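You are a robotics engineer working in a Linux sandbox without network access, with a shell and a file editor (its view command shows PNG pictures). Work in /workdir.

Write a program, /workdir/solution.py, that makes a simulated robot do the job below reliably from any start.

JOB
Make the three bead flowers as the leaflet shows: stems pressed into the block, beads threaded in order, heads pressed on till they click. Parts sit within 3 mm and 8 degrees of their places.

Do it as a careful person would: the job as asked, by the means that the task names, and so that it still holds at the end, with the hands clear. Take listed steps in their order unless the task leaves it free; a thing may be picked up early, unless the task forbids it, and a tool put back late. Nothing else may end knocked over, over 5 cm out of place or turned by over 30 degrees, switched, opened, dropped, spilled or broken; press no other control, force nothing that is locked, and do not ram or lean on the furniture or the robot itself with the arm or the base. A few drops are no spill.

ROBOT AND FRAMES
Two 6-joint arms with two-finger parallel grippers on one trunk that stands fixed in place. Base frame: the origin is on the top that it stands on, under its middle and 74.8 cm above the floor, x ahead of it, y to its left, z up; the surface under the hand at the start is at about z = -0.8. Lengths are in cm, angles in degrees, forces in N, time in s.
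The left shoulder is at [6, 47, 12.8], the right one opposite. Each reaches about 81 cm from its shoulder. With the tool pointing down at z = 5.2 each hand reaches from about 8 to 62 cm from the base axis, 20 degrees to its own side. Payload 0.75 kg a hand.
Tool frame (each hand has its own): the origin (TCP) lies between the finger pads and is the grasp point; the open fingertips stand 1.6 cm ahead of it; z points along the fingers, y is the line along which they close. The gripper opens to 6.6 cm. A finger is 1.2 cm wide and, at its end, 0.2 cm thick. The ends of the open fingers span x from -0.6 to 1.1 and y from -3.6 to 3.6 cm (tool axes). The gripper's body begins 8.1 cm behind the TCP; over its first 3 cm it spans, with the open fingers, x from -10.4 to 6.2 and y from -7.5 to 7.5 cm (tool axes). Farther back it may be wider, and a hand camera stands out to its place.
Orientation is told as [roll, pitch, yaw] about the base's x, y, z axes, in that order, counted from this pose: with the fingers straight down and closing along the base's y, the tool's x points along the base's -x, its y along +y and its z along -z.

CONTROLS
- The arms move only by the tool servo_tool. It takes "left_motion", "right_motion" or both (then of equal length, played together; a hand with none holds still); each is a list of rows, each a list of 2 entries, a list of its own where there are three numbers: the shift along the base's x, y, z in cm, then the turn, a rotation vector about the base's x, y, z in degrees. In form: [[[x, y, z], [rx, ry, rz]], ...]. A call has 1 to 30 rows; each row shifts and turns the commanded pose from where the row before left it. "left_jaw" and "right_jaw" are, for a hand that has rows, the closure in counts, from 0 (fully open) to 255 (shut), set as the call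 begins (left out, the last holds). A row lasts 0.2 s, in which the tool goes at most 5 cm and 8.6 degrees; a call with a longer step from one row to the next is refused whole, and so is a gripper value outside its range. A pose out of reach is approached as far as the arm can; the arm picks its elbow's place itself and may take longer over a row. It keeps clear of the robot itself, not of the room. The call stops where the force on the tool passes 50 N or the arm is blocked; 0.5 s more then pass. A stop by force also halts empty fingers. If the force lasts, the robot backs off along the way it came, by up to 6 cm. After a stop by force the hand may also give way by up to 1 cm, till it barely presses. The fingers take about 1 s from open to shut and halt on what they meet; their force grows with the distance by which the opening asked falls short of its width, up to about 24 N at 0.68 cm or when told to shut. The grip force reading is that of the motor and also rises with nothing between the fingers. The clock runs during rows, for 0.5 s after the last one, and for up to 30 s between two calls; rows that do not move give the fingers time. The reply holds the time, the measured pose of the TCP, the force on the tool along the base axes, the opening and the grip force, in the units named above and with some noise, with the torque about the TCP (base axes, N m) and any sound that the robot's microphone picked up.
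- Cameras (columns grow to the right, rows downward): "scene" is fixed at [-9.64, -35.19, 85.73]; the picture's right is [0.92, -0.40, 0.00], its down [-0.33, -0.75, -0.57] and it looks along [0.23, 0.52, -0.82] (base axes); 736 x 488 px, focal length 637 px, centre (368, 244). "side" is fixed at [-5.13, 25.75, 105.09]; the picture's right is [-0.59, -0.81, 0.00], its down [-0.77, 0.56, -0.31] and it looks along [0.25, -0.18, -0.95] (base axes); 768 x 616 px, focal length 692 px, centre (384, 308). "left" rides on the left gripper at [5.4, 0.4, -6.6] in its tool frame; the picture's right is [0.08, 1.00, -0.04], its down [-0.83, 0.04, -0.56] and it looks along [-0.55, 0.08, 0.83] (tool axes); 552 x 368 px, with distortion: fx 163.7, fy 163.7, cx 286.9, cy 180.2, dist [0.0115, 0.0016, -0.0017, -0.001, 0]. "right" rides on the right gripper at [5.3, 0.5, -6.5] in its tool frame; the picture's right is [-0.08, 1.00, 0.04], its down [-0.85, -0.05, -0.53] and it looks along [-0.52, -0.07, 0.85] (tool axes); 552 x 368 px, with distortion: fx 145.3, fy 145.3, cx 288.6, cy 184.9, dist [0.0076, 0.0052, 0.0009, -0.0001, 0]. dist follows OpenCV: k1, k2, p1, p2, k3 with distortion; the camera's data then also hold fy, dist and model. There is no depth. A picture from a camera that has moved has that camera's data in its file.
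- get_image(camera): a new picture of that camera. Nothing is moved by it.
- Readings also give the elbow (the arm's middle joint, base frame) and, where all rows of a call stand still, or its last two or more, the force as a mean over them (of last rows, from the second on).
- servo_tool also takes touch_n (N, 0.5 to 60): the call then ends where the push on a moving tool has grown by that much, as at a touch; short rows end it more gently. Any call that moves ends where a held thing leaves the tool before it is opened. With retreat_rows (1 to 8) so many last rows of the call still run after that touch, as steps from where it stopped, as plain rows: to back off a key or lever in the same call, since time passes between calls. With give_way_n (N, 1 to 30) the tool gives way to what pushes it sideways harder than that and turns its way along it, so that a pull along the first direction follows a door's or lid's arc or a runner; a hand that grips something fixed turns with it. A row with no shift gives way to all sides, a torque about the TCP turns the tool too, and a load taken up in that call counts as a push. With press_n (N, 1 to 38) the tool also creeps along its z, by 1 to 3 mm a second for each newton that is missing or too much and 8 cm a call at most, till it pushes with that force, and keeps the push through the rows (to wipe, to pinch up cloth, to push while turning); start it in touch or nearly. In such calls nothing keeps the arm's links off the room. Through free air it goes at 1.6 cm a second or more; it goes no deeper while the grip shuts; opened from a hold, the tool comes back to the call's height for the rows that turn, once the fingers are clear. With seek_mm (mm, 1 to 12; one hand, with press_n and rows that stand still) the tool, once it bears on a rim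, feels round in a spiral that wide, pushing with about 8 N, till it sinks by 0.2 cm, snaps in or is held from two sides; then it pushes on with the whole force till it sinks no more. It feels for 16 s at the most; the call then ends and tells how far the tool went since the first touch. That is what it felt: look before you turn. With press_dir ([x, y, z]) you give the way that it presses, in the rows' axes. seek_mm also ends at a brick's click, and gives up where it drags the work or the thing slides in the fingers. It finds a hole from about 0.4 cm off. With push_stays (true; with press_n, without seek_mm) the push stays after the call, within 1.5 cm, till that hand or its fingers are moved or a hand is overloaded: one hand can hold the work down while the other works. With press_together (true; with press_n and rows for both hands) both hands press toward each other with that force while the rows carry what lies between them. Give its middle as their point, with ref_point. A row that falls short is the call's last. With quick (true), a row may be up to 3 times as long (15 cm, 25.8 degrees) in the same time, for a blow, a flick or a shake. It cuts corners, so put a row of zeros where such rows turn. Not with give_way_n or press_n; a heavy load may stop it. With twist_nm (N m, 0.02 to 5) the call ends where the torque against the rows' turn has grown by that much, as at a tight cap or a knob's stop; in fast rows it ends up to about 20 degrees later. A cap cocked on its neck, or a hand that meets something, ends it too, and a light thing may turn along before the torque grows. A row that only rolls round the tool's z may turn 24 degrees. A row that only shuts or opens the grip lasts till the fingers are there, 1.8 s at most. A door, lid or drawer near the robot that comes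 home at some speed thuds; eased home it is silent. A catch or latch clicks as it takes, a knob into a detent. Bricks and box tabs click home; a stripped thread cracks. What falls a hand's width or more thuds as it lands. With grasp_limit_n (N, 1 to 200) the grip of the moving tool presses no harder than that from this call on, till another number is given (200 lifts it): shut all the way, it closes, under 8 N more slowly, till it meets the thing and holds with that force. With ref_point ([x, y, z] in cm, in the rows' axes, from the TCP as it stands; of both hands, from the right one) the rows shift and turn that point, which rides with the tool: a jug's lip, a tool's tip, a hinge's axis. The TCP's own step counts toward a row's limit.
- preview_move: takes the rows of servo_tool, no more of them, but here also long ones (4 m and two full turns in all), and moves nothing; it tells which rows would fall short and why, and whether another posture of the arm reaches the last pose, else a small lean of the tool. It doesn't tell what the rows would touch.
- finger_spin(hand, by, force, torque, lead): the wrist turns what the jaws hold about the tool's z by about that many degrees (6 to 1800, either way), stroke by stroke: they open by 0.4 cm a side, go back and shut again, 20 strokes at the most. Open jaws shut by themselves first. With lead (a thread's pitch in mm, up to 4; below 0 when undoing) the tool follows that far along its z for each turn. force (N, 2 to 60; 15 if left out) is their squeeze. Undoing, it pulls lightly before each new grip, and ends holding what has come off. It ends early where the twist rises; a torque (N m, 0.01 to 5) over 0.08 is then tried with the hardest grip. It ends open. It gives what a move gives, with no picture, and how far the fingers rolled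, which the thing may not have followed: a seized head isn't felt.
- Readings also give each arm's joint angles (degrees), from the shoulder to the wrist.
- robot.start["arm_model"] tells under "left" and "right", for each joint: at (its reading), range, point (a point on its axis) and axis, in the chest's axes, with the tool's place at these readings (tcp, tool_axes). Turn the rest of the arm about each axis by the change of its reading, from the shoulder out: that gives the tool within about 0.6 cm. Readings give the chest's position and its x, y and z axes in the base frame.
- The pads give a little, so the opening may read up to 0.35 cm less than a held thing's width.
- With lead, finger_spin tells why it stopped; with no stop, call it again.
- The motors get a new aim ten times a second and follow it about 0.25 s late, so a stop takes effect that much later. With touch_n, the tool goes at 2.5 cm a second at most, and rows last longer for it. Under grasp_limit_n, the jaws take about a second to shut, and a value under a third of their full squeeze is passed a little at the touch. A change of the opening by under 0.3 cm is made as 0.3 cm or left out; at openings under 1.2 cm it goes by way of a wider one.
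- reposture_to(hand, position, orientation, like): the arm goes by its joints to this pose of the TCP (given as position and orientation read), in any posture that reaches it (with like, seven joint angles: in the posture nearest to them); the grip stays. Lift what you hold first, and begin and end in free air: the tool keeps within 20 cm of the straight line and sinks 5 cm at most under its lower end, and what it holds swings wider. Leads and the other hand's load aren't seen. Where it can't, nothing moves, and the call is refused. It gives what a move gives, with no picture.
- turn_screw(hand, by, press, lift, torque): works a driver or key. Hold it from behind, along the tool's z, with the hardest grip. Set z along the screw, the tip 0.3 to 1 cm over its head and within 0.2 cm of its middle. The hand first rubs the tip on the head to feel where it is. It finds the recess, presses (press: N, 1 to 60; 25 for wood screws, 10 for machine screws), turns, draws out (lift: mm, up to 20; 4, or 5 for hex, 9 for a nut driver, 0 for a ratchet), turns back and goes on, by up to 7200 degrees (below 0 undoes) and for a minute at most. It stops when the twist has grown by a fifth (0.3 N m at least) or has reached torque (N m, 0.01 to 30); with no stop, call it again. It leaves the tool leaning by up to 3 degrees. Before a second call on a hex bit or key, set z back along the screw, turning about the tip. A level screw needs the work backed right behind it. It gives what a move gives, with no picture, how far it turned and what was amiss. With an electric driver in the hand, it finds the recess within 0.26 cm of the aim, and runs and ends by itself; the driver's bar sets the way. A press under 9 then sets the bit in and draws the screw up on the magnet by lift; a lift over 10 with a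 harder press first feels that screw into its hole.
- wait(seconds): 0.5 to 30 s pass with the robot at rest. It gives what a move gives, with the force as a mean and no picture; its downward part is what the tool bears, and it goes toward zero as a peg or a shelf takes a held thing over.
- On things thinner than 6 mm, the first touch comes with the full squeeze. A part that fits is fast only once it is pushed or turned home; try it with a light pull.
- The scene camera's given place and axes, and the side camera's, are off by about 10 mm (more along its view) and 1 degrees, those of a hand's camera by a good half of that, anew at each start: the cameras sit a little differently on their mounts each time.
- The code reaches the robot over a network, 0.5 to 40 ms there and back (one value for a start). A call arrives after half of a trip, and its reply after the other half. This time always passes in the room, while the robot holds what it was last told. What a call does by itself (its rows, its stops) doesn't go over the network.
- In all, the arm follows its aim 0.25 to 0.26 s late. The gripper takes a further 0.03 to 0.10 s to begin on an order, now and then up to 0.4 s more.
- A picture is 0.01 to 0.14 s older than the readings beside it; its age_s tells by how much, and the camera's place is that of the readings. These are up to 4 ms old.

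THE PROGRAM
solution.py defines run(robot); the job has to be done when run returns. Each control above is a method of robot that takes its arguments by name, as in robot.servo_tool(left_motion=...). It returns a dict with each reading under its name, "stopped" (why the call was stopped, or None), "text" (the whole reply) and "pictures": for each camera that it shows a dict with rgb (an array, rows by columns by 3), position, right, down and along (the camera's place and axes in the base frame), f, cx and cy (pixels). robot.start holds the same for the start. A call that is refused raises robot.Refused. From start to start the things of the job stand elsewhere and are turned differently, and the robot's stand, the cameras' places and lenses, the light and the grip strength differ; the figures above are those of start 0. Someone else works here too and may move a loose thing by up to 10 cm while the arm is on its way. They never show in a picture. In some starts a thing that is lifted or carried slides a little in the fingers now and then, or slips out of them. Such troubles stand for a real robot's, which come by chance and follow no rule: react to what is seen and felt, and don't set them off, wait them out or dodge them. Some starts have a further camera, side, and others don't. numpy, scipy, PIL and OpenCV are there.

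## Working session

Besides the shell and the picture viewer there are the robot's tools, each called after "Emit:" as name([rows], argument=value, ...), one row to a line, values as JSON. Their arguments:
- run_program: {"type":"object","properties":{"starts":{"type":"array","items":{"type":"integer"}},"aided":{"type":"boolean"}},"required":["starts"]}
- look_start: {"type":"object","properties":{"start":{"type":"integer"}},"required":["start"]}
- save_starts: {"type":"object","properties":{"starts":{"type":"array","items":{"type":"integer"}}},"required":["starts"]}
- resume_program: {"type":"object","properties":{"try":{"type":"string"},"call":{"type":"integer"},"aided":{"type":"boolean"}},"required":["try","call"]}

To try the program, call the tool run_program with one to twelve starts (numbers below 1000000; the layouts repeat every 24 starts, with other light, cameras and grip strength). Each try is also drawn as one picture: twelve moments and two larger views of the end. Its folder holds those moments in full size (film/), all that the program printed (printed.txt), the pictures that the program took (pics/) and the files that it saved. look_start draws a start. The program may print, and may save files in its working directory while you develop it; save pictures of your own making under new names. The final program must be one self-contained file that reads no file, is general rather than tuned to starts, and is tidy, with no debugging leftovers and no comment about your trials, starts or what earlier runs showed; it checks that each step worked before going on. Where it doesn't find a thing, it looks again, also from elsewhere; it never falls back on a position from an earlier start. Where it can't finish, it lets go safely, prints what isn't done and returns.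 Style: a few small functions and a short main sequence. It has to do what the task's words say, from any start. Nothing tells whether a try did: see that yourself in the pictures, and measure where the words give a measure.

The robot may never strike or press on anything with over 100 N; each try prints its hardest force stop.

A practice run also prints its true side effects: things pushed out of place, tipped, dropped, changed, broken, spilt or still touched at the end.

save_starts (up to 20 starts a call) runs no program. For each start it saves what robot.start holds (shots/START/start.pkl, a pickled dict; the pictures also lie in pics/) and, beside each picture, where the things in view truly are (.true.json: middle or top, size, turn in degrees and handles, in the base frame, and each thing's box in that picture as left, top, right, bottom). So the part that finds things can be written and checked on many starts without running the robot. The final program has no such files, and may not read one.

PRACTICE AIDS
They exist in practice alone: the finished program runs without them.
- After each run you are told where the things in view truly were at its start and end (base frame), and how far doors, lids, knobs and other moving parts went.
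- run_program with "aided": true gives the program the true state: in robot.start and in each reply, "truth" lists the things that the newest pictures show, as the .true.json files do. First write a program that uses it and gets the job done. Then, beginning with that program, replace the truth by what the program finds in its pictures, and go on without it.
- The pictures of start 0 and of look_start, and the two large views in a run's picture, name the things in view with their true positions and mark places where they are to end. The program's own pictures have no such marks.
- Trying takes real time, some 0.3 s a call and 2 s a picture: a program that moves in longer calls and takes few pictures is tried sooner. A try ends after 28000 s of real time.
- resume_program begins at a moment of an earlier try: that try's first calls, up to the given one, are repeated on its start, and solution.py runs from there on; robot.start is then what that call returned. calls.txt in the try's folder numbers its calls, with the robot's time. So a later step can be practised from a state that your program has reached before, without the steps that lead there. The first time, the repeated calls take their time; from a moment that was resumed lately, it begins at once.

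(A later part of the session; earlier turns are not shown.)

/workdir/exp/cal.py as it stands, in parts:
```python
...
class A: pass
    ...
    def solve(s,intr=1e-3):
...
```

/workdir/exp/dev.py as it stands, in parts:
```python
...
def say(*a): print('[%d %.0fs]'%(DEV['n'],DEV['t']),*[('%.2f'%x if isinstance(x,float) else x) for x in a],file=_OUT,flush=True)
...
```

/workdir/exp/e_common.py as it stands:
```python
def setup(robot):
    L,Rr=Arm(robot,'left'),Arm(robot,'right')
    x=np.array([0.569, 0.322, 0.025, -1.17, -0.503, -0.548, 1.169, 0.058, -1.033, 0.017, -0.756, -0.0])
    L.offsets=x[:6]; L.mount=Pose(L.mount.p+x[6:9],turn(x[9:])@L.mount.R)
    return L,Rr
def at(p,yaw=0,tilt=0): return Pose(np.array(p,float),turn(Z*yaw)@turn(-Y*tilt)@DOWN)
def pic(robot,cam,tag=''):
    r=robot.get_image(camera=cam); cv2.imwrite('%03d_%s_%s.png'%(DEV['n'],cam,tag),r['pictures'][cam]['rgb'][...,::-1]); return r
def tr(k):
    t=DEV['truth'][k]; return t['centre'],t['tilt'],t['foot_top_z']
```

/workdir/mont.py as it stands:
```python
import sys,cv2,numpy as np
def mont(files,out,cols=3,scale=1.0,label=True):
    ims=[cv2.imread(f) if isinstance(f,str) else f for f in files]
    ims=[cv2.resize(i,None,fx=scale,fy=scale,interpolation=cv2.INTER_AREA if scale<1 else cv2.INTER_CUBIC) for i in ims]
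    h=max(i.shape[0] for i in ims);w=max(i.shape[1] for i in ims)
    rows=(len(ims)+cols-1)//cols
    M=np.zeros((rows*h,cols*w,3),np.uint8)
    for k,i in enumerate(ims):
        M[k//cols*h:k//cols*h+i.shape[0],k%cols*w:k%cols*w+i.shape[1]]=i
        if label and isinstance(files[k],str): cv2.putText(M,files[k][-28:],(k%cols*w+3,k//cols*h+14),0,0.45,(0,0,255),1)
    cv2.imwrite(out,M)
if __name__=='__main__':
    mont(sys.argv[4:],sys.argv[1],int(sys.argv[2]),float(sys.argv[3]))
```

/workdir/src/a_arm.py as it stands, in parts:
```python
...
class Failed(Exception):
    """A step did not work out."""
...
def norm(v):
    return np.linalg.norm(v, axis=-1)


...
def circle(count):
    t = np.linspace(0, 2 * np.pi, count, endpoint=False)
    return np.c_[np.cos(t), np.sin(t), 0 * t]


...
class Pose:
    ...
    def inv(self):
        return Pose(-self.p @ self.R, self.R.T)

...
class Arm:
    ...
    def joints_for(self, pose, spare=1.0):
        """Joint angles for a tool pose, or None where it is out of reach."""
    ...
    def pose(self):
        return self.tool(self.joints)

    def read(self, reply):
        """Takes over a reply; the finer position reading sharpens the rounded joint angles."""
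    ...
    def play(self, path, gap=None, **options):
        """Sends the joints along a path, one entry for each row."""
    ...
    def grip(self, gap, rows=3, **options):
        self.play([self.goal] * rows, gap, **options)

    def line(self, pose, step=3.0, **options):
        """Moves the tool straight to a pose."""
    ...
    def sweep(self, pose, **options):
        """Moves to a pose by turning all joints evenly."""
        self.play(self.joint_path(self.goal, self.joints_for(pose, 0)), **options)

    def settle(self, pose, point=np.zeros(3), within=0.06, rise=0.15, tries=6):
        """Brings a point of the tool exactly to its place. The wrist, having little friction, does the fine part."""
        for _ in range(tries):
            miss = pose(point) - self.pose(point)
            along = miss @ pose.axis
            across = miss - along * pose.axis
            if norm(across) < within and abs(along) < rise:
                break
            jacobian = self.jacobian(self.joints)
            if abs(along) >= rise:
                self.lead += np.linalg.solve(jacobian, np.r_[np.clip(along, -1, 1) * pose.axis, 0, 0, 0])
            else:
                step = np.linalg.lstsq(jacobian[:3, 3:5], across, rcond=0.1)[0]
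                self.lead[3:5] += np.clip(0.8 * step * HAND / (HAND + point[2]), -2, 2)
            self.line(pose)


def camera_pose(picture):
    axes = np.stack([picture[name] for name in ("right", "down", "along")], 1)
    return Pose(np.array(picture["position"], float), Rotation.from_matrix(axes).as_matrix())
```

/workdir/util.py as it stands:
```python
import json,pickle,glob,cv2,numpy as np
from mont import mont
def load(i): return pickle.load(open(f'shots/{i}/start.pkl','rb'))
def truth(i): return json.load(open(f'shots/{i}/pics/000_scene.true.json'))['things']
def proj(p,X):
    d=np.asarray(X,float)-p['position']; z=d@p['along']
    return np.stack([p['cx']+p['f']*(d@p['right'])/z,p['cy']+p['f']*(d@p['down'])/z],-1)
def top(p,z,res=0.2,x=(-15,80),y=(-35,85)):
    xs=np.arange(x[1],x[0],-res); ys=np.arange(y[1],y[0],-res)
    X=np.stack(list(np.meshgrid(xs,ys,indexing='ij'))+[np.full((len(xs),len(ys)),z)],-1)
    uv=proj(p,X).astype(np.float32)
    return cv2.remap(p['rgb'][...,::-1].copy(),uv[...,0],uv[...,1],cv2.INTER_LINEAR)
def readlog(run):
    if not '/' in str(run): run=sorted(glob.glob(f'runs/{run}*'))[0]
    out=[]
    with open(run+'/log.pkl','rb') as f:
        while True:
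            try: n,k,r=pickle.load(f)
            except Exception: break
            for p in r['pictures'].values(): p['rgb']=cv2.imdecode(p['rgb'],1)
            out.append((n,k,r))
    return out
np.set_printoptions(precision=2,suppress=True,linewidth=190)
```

View /workdir/tmp/a.png

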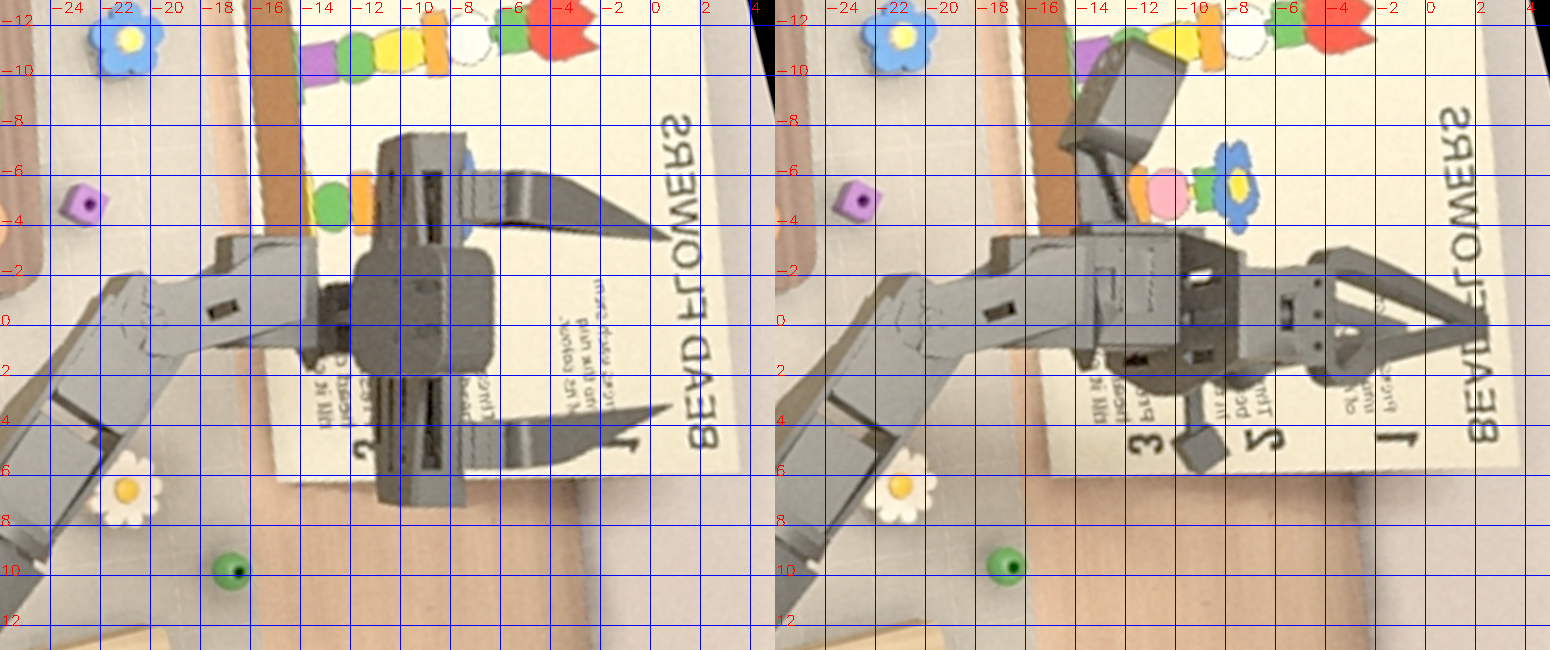

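View /workdir/tmp/b.png

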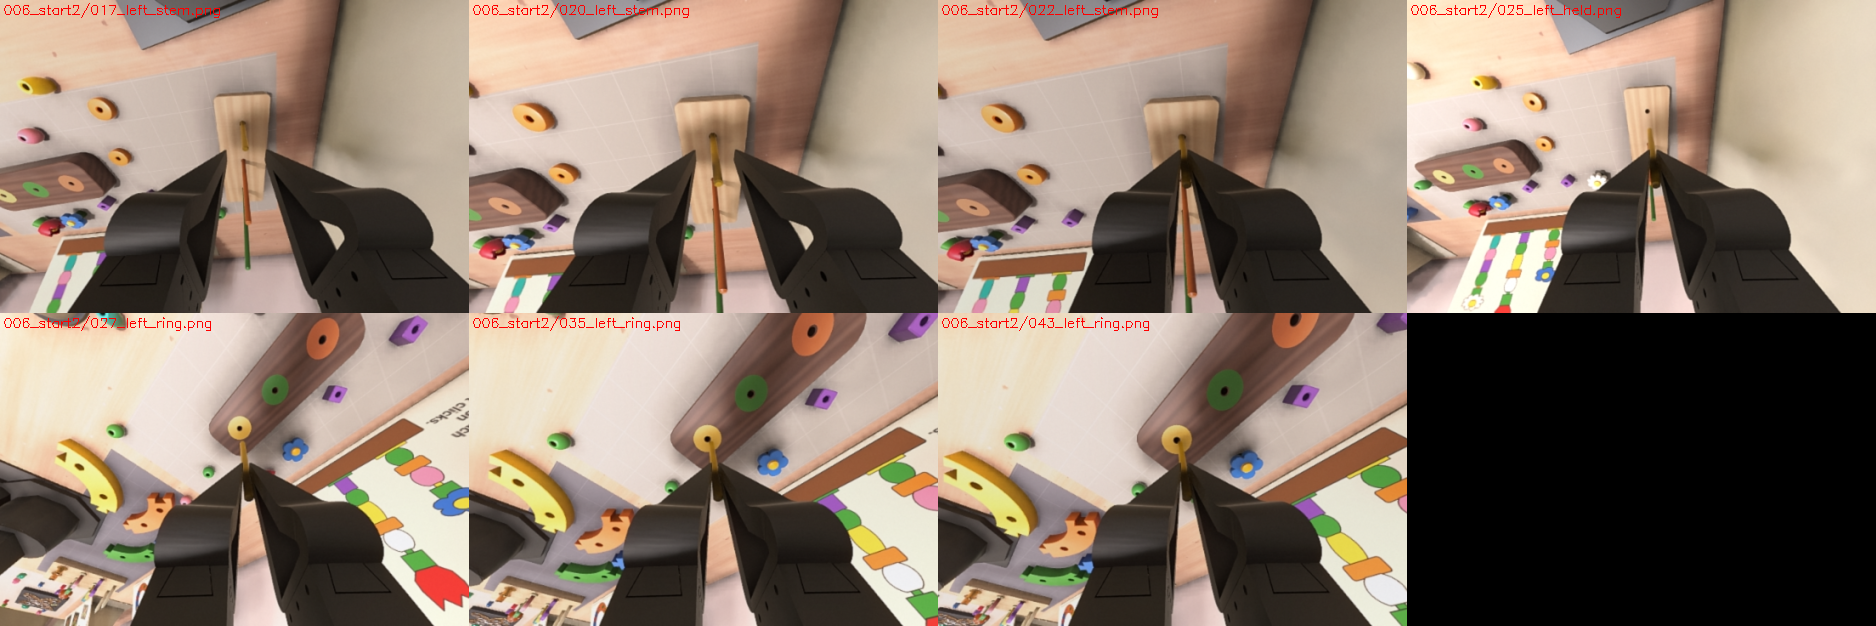

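```bash
cd /workdir
python3 - <<'E'
s=open('src/a_arm.py').read()
a=s.index('    def settle');b=s.index('def camera_pose')
s=s[:a]+'''    def settle(self, pose, point=np.zeros(3), within=0.06, rise=0.12, tries=6):
        """Brings a point of the tool exactly to its place.

        The joints stick over small steps, so each correction backs off and repeats the same short stroke.
        """
        end = self.joints_for(pose, 0)
        back = self.joints_for(pose + -0.7 * pose.axis, 0)
        if end is None or back is None:
            raise Failed(f"out of the {self.side} arm's reach")
        back[3] += 1.0
        for left in range(tries, -1, -1):
            self.play([back, back, (back + end) / 2, end])
            miss = pose(point) - self.pose(point)
            along = miss @ pose.axis
            say('     miss',miss,self.joints-end-self.lead) #DEV
            if norm(miss - along * pose.axis) < within and abs(along) < rise or not left:
                return
            jacobian = self.jacobian(self.joints)
            moves = jacobian[:3] + np.cross(np.radians(jacobian[3:].T), pose.R @ point).T
            self.lead[2:5] += np.clip(np.linalg.solve(moves[:, 2:5], miss) * (1 if left == tries else 0.7), -2, 2)


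'''+s[b:]
open('src/a_arm.py','w').write(s)
E
cat src/a_arm.py exp/e_common.py - exp/dev.py > solution.py <<'E'
def run(robot):
    L,Rr=setup(robot)
    Rr.sweep(at([32,-42,24]))
    L.sweep(at([28,40,22]))
    s=np.array([28.1,45.75,9.6])
    g=at(s-[0,0,1.2],-15)
    L.sweep(g+5*Z,gap=3)
    L.line(g+Z); L.settle(g,within=0,tries=5)
    L.grip(0)
    for dz in (.5,1,1.5,2,3): L.line(g+dz*Z,.3); say(L.pose.p-g.p,L.force,tr(13),tr(15))
    L.line(g+11*Z)
    foot=np.array([0,0,8.2])
    ring=np.array([29.8,7.4,2.9])-6.75*np.array([np.cos(np.radians(86)),np.sin(np.radians(86)),0])
    h=at(ring+8.2*Z,-50)
    L.sweep(at([26,8,25],-20))
    Rr.sweep(at([24,3,17],70,52)); pic(robot,'right','tip')
    Rr.sweep(at([32,-42,24])); L.sweep(h+8*Z)
    L.line(h+1.5*Z,2); L.settle(h+.6*Z,foot,within=0,tries=6); pic(robot,'left','ring'); say(tr(13))
    for dz in np.arange(0.2,-7.5,-.5):
        L.line(h+dz*Z,.3); say(dz,L.pose(foot)-ring,L.pose.axis,tr(13),L.force,L.joints-L.goal)
        if L.force[2]>30: break
    pic(robot,'left','in')
    L.line(L.pose+.3*Z); L.grip(3); L.line(h+6*Z); pic(robot,'left','done'); say(tr(13),tr(0))
    top=np.array(tr(13)[0][:2]+[tr(13)[2][1]])
    # bead
    g=at([21.7,13.3,1.6],-50); L.sweep(g+12*Z,gap=4.2); L.line(g+5*Z); pic(robot,'left','bead'); L.line(g+Z); L.settle(g,tries=2); pic(robot,'left','bead'); L.grip(0,grasp_limit_n=12); say(L.gap,tr(10))
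    L.line(g+14*Z); pic(robot,'left','held'); c=L.pose.inv(tr(10)[0]); say(L.gap,tr(10),c)
    mouth=c+[0,0,1.1]
    for off in (.5,.4,.3,.2,.1):
        h=at([0,0,0],-50); h=h+(top+[off,0,0]-h(mouth))
        L.line(h+1.2*Z); L.settle(h+.3*Z,mouth,tries=3); pic(robot,'left','over')
        L.line(h+-1.2*Z,.3); say(off,L.pose(mouth)-top,L.force,tr(10),tr(13))
        if L.pose(mouth)[2]<top[2]-.7: break
    L.line(h+-5*Z,1); say(L.force,tr(10),tr(13)); pic(robot,'left','thr'); L.grip(3.6); L.line(h+3*Z); pic(robot,'left','done'); say(tr(10),tr(13),tr(0))
    # head
    g=at([40,3.2,2.6],-50); L.sweep(g+14*Z,gap=6.6); L.line(g+5*Z); pic(robot,'left','head'); L.line(g+Z); L.settle(g,tries=2); pic(robot,'left','head'); L.grip(0,grasp_limit_n=200); say(L.gap,tr(14))
    L.line(g+14*Z); pic(robot,'left','held'); c=L.pose.inv(tr(14)[0]); say(L.gap,tr(14),c)
    L.sweep(at([26,8,27],-20))
    Rr.sweep(at([23,0,19],70,70)); pic(robot,'right','under')
    Rr.sweep(at([32,-42,24]))
    mouth=c+[0,0,1.5]
    for off in (.4,.3,.2,.1,0):
        h=at([0,0,0],-50); h=h+(top+[off,0,0]-h(mouth))
        if off==.4: L.sweep(h+4*Z)
        L.line(h+1.2*Z); L.settle(h+.3*Z,mouth,tries=3)
        L.line(h+-1.2*Z,.3); say(off,L.pose(mouth)-top,L.force,tr(14),tr(13))
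    for dz in np.arange(-1.7,-7.5,-.5):
        L.line(h+dz*Z,.3); say(dz,L.pose(mouth)-top,L.pose.axis,tr(14),tr(13),L.force,L.joints-L.goal)
        if L.force[2]>30: break
    L.line(L.pose+.3*Z); L.grip(6.6); L.line(h+6*Z); pic(robot,'left','done'); say(tr(14),tr(13),tr(0))
E
```

```text
(no output)
```

Emit:
run_program(starts=[2], aided=true)

```text
start 2: the program crashed; ended at 73 s after 60 calls; force stops 0; side effects: fl medium bead1 is still touched; picture: runs/007_start2/film.png
truly, at the start (base frame, cm): flower block middle [29.8, 7.4, 1.2], turned 86.0 degrees; round bead middle [48.0, 35.5, 0.7], turned 52.0 degrees; disc bead middle [28.9, 23.5, 0.2], turned -7.0 degrees; round bead middle [30.6, -21.9, 0.7], turned 121.0 degrees; cube bead middle [38.8, 23.1, 0.6], turned 108.0 degrees; round bead middle [30.4, -11.5, 0.7], turned -14.0 degrees; barrel bead middle [16.7, 21.7, 0.9], turned -62.0 degrees; disc bead middle [21.3, 26.8, 0.2], turned 8.0 degrees; round bead middle [12.1, 11.6, 0.7], turned -12.0 degrees; barrel bead middle [8.4, 0.5, 0.9], turned -136.0 degrees; round bead middle [21.7, 13.3, 0.7], turned 90.0 degrees; cube bead middle [37.9, 13.2, 0.6], turned -154.0 degrees; round bead middle [12.8, -14.5, 0.7], turned 177.0 degrees; short stem middle [28.1, 45.8, 4.9], turned 124.0 degrees; forget-me-not head middle [40.0, 3.2, 1.1], turned 86.0 degrees; long stem middle [40.5, 42.9, 7.3], turned -103.0 degrees
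truly, at the end (base frame, cm): flower block middle [29.8, 7.4, 1.2], turned 86.0 degrees; round bead middle [48.0, 35.5, 0.7], turned 52.0 degrees; disc bead middle [28.9, 23.5, 0.2], turned -7.0 degrees; round bead middle [30.6, -21.9, 0.7], turned 121.0 degrees; cube bead middle [38.8, 23.1, 0.6], turned 108.0 degrees; round bead middle [30.4, -11.5, 0.7], turned -14.0 degrees; barrel bead middle [16.7, 21.7, 0.9], turned -62.0 degrees; disc bead middle [21.3, 26.8, 0.2], turned 8.0 degrees; round bead middle [12.1, 11.6, 0.7], turned -12.0 degrees; barrel bead middle [8.4, 0.5, 0.9], turned -136.0 degrees; round bead middle [21.7, 13.3, 13.5], turned 90.0 degrees; cube bead middle [37.9, 13.2, 0.6], turned -154.0 degrees; round bead middle [12.8, -14.5, 0.7], turned 177.0 degrees; short stem middle [37.1, -4.0, -0.1], turned -168.0 degrees; forget-me-not head middle [40.0, 3.2, 1.1], turned 86.0 degrees; long stem middle [39.7, 43.1, 7.3], turned -102.0 degrees
Traceback (most recent call last):
  File "solution.py", line 317, in run
    try: _run(Logged(robot))
         ~~~~^^^^^^^^^^^^^^^
  File "solution.py", line 274, in run
    L.line(h+1.2*Z); L.settle(h+.3*Z,mouth,tries=3); pic(robot,'left','over')
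    ~~~~~~^^^^^^^^^
  File "solution.py", line 197, in line
    raise Failed(f"out of the {self.side} arm's reach")
<run_path>.Failed: out of the left arm's reach
```

```bash
cd /workdir; cat runs/007*/out.txt | sed 's/  */ /g'; python3 mont.py tmp/a.png 4 0.85 runs/007*/[01]*.png
```

```text
[5 8s] miss [ 0.13 0.01 -0.6 ] [-1.12 -1.24 -0.27 1.45 1.11 -1.7 ]
[6 9s] miss [ 0.29 -0.14 -0.01] [-1.17 -1.38 -0.17 1.08 1.19 -1.52]
[7 11s] miss [0.11 0.07 0.03] [-1.18 -1.25 -0.2 1.47 1.26 -1.71]
[8 12s] miss [-0.02 0.04 -0.01] [-1.18 -1.29 -0.2 1.54 1.1 -1.69]
[9 13s] miss [ 0.05 0.01 -0.02] [-1.18 -1.34 -0.18 1.55 1.24 -1.71]
[10 15s] miss [-0.04 0.09 0.01] [-1. -1.3 -0.18 1.59 1.06 -1.68]
[12 17s] [-0.35 -0. -0.07] [-0.9 -0.4 -3.1] ([27.7, 45.7, 4.9], 1, [0.2, 9.6]) ([39.9, 42.9, 7.3], 1, [0.2, 14.4])
[13 18s] [-0.44 -0.01 0.33] [ 0.2 -0.4 -4.2] ([27.6, 45.7, 5.3], 1, [0.6, 10.0]) ([39.8, 43.1, 7.3], 0, [0.2, 14.4])
[14 19s] [-0.42 0.01 0.73] [ 1.3 0.1 -3.2] ([27.6, 45.7, 5.7], 1, [1.0, 10.4]) ([39.8, 43.1, 7.3], 0, [0.2, 14.4])
[15 20s] [-0.43 -0.02 1.24] [ 0.2 -0.7 -3.3] ([27.6, 45.7, 6.2], 1, [1.5, 10.9]) ([39.8, 43.1, 7.3], 0, [0.2, 14.4])
[16 21s] [-0.44 0. 2.21] [-0.3 -0.7 -3.5] ([27.6, 45.7, 7.2], 1, [2.5, 11.9]) ([39.7, 43.1, 7.3], 0, [0.2, 14.4])
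[24 37s] miss [-0.05 0.55 0.6 ] [-0.38 -0.69 1.05 1.15 -0.55 -0.21]
[25 38s] miss [-0.19 -0.09 0.02] [-0.4 -0.73 1.14 0.75 -0.31 -0.29]
[26 40s] miss [0.05 0.12 0.14] [-0.39 -0.71 1.38 1.06 -0.74 -0.27]
[27 41s] miss [ 0.01 -0.03 -0.14] [-0.39 -0.54 0.74 0.98 0. -0.29]
[28 42s] miss [-0.08 0.04 0.15] [-0.39 -0.52 1.08 0.89 -0.53 -0.3 ]
[29 44s] miss [ 0.02 -0.07 0.08] [-0.37 -0.54 1.18 0.86 -0.44 -0.28]
[30 45s] miss [ 0.04 -0.02 0.11] [-0.37 -0.53 1.32 0.93 -0.57 -0.29]
[31 45s] ([29.3, 0.7, 8.1], 3, [3.3, 12.8])
[32 46s] 0.20 [-0.01 0.02 0.16] [-0.01 -0.01 -1. ] ([29.3, 0.7, 7.7], 3, [3.0, 12.5]) [ 2. -2.2 2. ] [-0.4 -0.6 1.13 0.74 -1. -0.31]
[33 47s] -0.30 [ 0.01 -0.03 0.01] [-0.01 -0.02 -1. ] ([29.3, 0.7, 7.6], 3, [2.9, 12.3]) [ 3.1 -4.8 9.4] [-0.39 -0.76 0.74 0.73 -0.62 -0.27]
[34 48s] -0.80 [ 0.14 -0.27 -0.01] [ 0. -0.03 -1. ] ([29.4, 0.6, 7.6], 5, [2.9, 12.3]) [ 1.9 -3.2 12. ] [-0.35 -1.1 0.4 0.65 -0.67 -0.26]
[35 49s] -1.30 [ 0.2 -0.36 -0.01] [ 0.01 -0.04 -1. ] ([29.4, 0.6, 7.6], 5, [2.9, 12.3]) [ 2.1 -1.7 14. ] [-0.37 -1.71 0.52 0.67 -0.79 -0.29]
[36 50s] -1.80 [ 0.43 -0.62 -0.05] [ 0.01 -0.05 -1. ] ([29.5, 0.5, 7.6], 7, [2.9, 12.3]) [ 2.7 -3. 16.3] [-0.39 -1.95 0.07 0.52 -0.86 -0.3 ]
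[37 51s] -2.30 [ 0.56 -0.78 -0.07] [ 0.02 -0.06 -1. ] ([29.6, 0.4, 7.6], 8, [2.9, 12.3]) [ 3. -2.5 18.1] [-0.44 -2.47 0.09 0.53 -1.07 -0.3 ]
[38 52s] -2.80 [ 0.75 -1.01 -0.11] [ 0.03 -0.07 -1. ] ([29.7, 0.3, 7.6], 10, [2.9, 12.3]) [ 3.9 -4.5 21. ] [-0.47 -2.82 -0.14 0.46 -1.22 -0.28]
[39 52s] -3.30 [ 1.03 -1.33 -0.19] [ 0.03 -0.08 -1. ] ([29.8, 0.2, 7.5], 12, [2.8, 12.2]) [ 4.7 -6.2 24.4] [-0.57 -3.08 -0.44 0.45 -1.56 -0.3 ]
[40 54s] -3.80 [ 1.23 -1.53 -0.25] [ 0.04 -0.09 -1. ] ([29.9, 0.1, 7.5], 14, [2.8, 12.2]) [ 5. -6.6 25.4] [-0.64 -3.33 -0.8 0.41 -1.55 -0.3 ]
[41 54s] -4.30 [ 1.51 -1.84 -0.37] [ 0.05 -0.1 -0.99] ([30.1, -0.1, 7.5], 17, [2.8, 12.1]) [ 7.5 -9.2 27.5] [-0.73 -3.59 -1.03 0.35 -1.96 -0.31]
[42 55s] -4.80 [ 1.68 -2.01 -0.46] [ 0.05 -0.11 -0.99] ([30.2, -0.2, 7.4], 19, [2.8, 12.0]) [ 7.1 -9.1 28.4] [-0.8 -3.89 -1.22 0.36 -2.01 -0.27]
[43 56s] -5.30 [ 1.94 -2.29 -0.62] [ 0.06 -0.12 -0.99] ([30.4, -0.3, 7.3], 22, [2.8, 11.9]) [ 7.9 -11.2 29.4] [-0.9 -4.11 -1.4 0.35 -2.38 -0.29]
[44 57s] -5.80 [ 2.1 -2.46 -0.73] [ 0.06 -0.13 -0.99] ([30.4, -0.4, 7.3], 23, [2.8, 11.8]) [ 9.4 -10.6 30.6] [-0.96 -4.41 -1.58 0.33 -2.41 -0.29]
[49 61s] ([37.1, -4.0, -0.1], 90, [-0.5, 0.3]) ([29.8, 7.4, 1.2], 0, [-0.4, 2.9])
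[54 66s] miss [-0.13 -0.13 -0.62] [-0.59 -1.37 0.85 0.97 0.08 -0.9 ]
[55 68s] miss [ 0.32 -0.31 0.06] [-0.56 -1.25 0.83 1.48 0.15 -0.93]
[56 69s] miss [ 0.1 -0.18 0.09] [-0.6 -1.29 1.07 1.46 -0.06 -0.94]
[58 71s] 2.46 ([21.7, 13.3, 0.7], 0, [-0.4, 1.7])
[60 73s] 2.46 ([21.7, 13.3, 13.5], 1, [12.3, 14.6]) [-0.05 -0.15 0.69]
[60 73s] Traceback (most recent call last):
 File "solution.py", line 317, in run
 try: _run(Logged(robot))
 ~~~~^^^^^^^^^^^^^^^
 File "solution.py", line 274, in run
 L.line(h+1.2*Z); L.settle(h+.3*Z,mouth,tries=3); pic(robot,'left','over')
 ~~~~~~^^^^^^^^^
 File "solution.py", line 197, in line
 raise Failed(f"out of the {self.side} arm's reach")
<run_path>.Failed: out of the left arm's reach

[60 73s] real time 89.94 cpu 0.77
```

```bash
cd /workdir; python3 - <<'E'
from util import *
f=sorted(glob.glob('runs/007*/0*.png'));print([x.split('/')[-1] for x in f])
c=lambda n,x,y,w,h,s:cv2.resize(cv2.imread(f[n])[y:y+h,x:x+w],None,fx=s,fy=s,interpolation=cv2.INTER_CUBIC)
mont([f[0],c(1,220,115,138,92,4),c(2,200,110,184,122,3),c(4,190,50,184,122,3),c(5,190,120,184,122,3),c(6,190,120,184,122,3)],'tmp/a.png',3)
E
```

```text
['020_right_tip.png', '031_left_ring.png', '045_left_in.png', '049_left_done.png', '052_left_bead.png', '057_left_bead.png', '060_left_held.png']
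```

View /workdir/tmp/a.png

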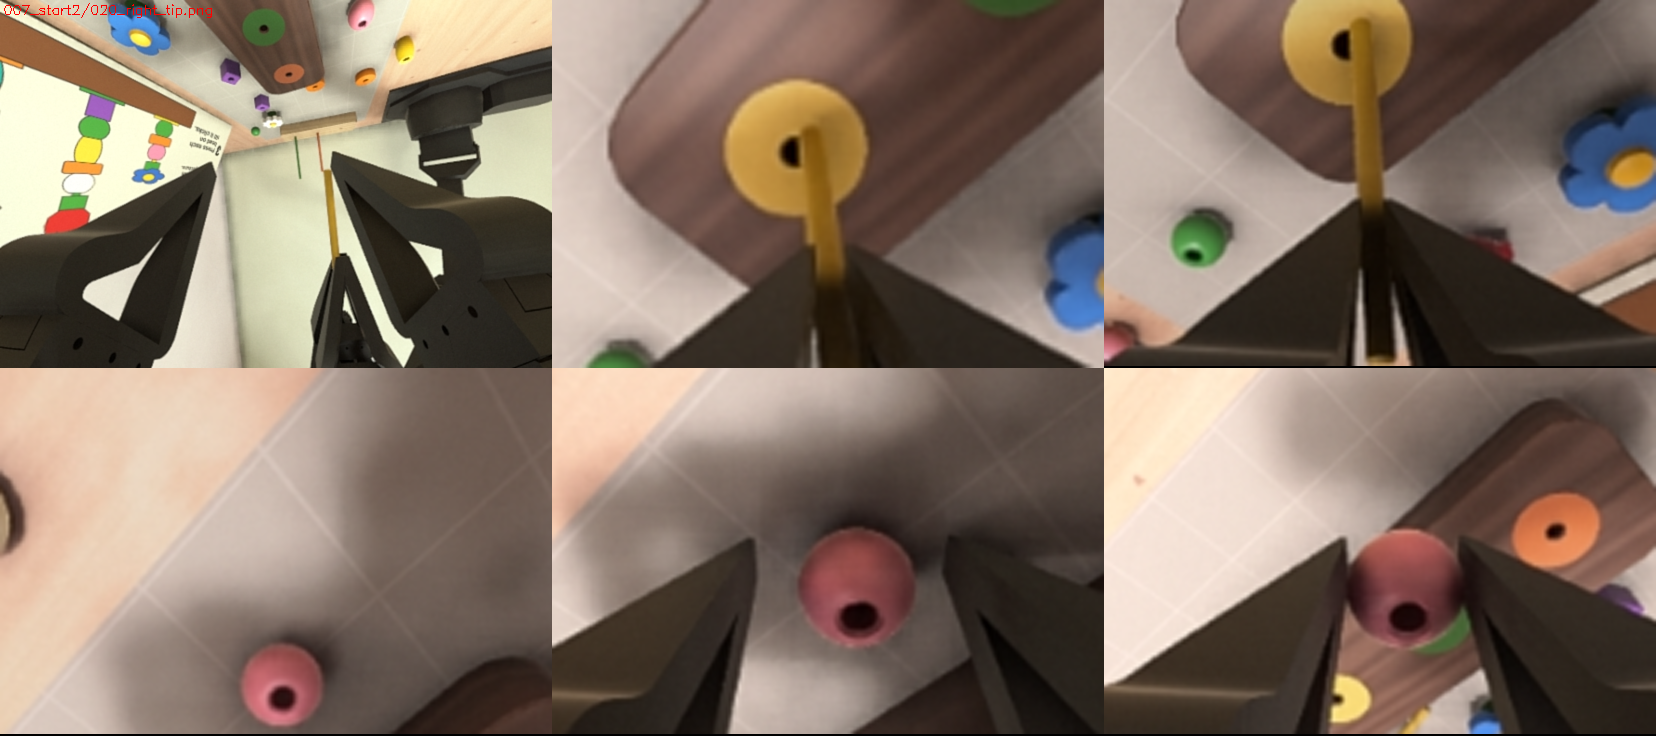

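```bash
cd /workdir
python3 - <<'E'
from util import *
names='block green orange pink purple green yellow orange white teal pink purple green stem blue stem'.split()
cols=dict(green=(0,160,0),orange=(0,120,255),pink=(180,130,255),purple=(160,0,130),yellow=(0,200,220),white=(0,0,0),teal=(160,160,0),blue=(255,50,0))
im=np.full((800,1500,3),255,np.uint8);crops={k:[] for k in cols}
def ab(c):
    l=np.log(c+8.);return np.array([(l[0]-l[1])/2**.5,(l[0]+l[1]-2*l[2])/6**.5])
D={k:[] for k in cols}
for i in range(24):
    s=load(i)
    for cam,p in s['pictures'].items():
        T=json.load(open(f'shots/{i}/pics/000_{cam}.true.json'))['things'];rgb=p['rgb'];v=[]
        yy,xx=np.mgrid[:rgb.shape[0],:rgb.shape[1]]
        for n,t in zip(names,T):
            if n in cols and 'box' in t:
                a,b,c,d=t['box'];r=np.hypot((xx-(a+c)/2+.5)/(c-a)*2,(yy-(b+d)/2+.5)/(d-b)*2)
                if (r<.7).sum()<15 or min(a,b)<8 or c>rgb.shape[1]-8: continue
                px=rgb[r<.7].astype(float);px=px[px.sum(1)>=np.percentile(px.sum(1),35)];f=np.median(px,0);o=rgb[(r>1.3)&(r<1.8)];g=np.median(o,0)
                if np.percentile(o.max(1),20)<75: continue
                v.append((n,f,g));m=int(max(c-a,d-b)*1.0);crops[n].append(cv2.resize(cv2.getRectSubPix(rgb,(2*m,2*m),((a+c)/2,(b+d)/2))[...,::-1],(50,50),interpolation=cv2.INTER_CUBIC))
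        if len(v)<5: continue
        G=np.array([ab(g) for n,f,g in v]);w=np.median(G[np.argsort(np.linalg.norm(G,axis=1))[:3]],0)
        for n,f,g in v:
            D[n].append(np.r_[ab(f)-w,f.sum()/g.sum()])
            for ox,ww in((0,0),(750,w)):
                P=lambda a:(int(ox+375+a[0]*350),int(560-a[1]*300))
                cv2.circle(im,P(ab(f)-ww),3,cols[n],-1);cv2.circle(im,P(ab(g)-ww),2,(170,170,170),1)
for k in D:
    d=np.array(D[k]);print(k,np.median(d,0),'hue',np.percentile(np.degrees(np.arctan2(d[:,1],d[:,0])),[3,10,50,90,97]),'sat',np.percentile(np.hypot(d[:,0],d[:,1]),[3,10,50,90]))
rows=[np.hstack((crops[k][j::2]*2)[:30]) for k,j in (('white',0),('white',1),('yellow',0),('orange',0),('pink',0))]
cv2.imwrite('tmp/a.png',np.vstack([im]+rows))
E
```

```text
green [-0.39  0.25  0.59] hue [133.38 136.17 147.23 158.54 163.1 ] sat [0.34 0.36 0.47 0.57]
orange [0.28 0.58 0.91] hue [50.6  53.45 64.32 74.33 75.97] sat [0.3  0.44 0.66 0.99]
pink [ 0.3  -0.02  1.05] hue [-24.56 -16.55  -3.39  12.88  24.04] sat [0.21 0.23 0.31 0.36]
purple [ 0.25 -0.36  0.83] hue [-65.95 -63.86 -55.11 -49.24 -46.03] sat [0.29 0.33 0.44 0.53]
yellow [0.09 0.89 0.86] hue [77.45 79.08 83.39 87.63 93.04] sat [0.22 0.4  0.91 1.35]
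white [-0.01 -0.05  1.26] hue [-164.8  -134.01 -103.73  -42.84   49.53] sat [0.01 0.02 0.06 0.1 ]
teal [-0.58 -0.32  0.62] hue [-160.52 -157.25 -150.65 -146.3  -144.25] sat [0.38 0.47 0.66 0.88]
blue [-0.23 -0.52  0.83] hue [-122.81 -120.54 -112.55 -107.21 -102.24] sat [0.3  0.36 0.57 0.7 ]<stdin>:15: RuntimeWarning: divide by zero encountered in divide
```

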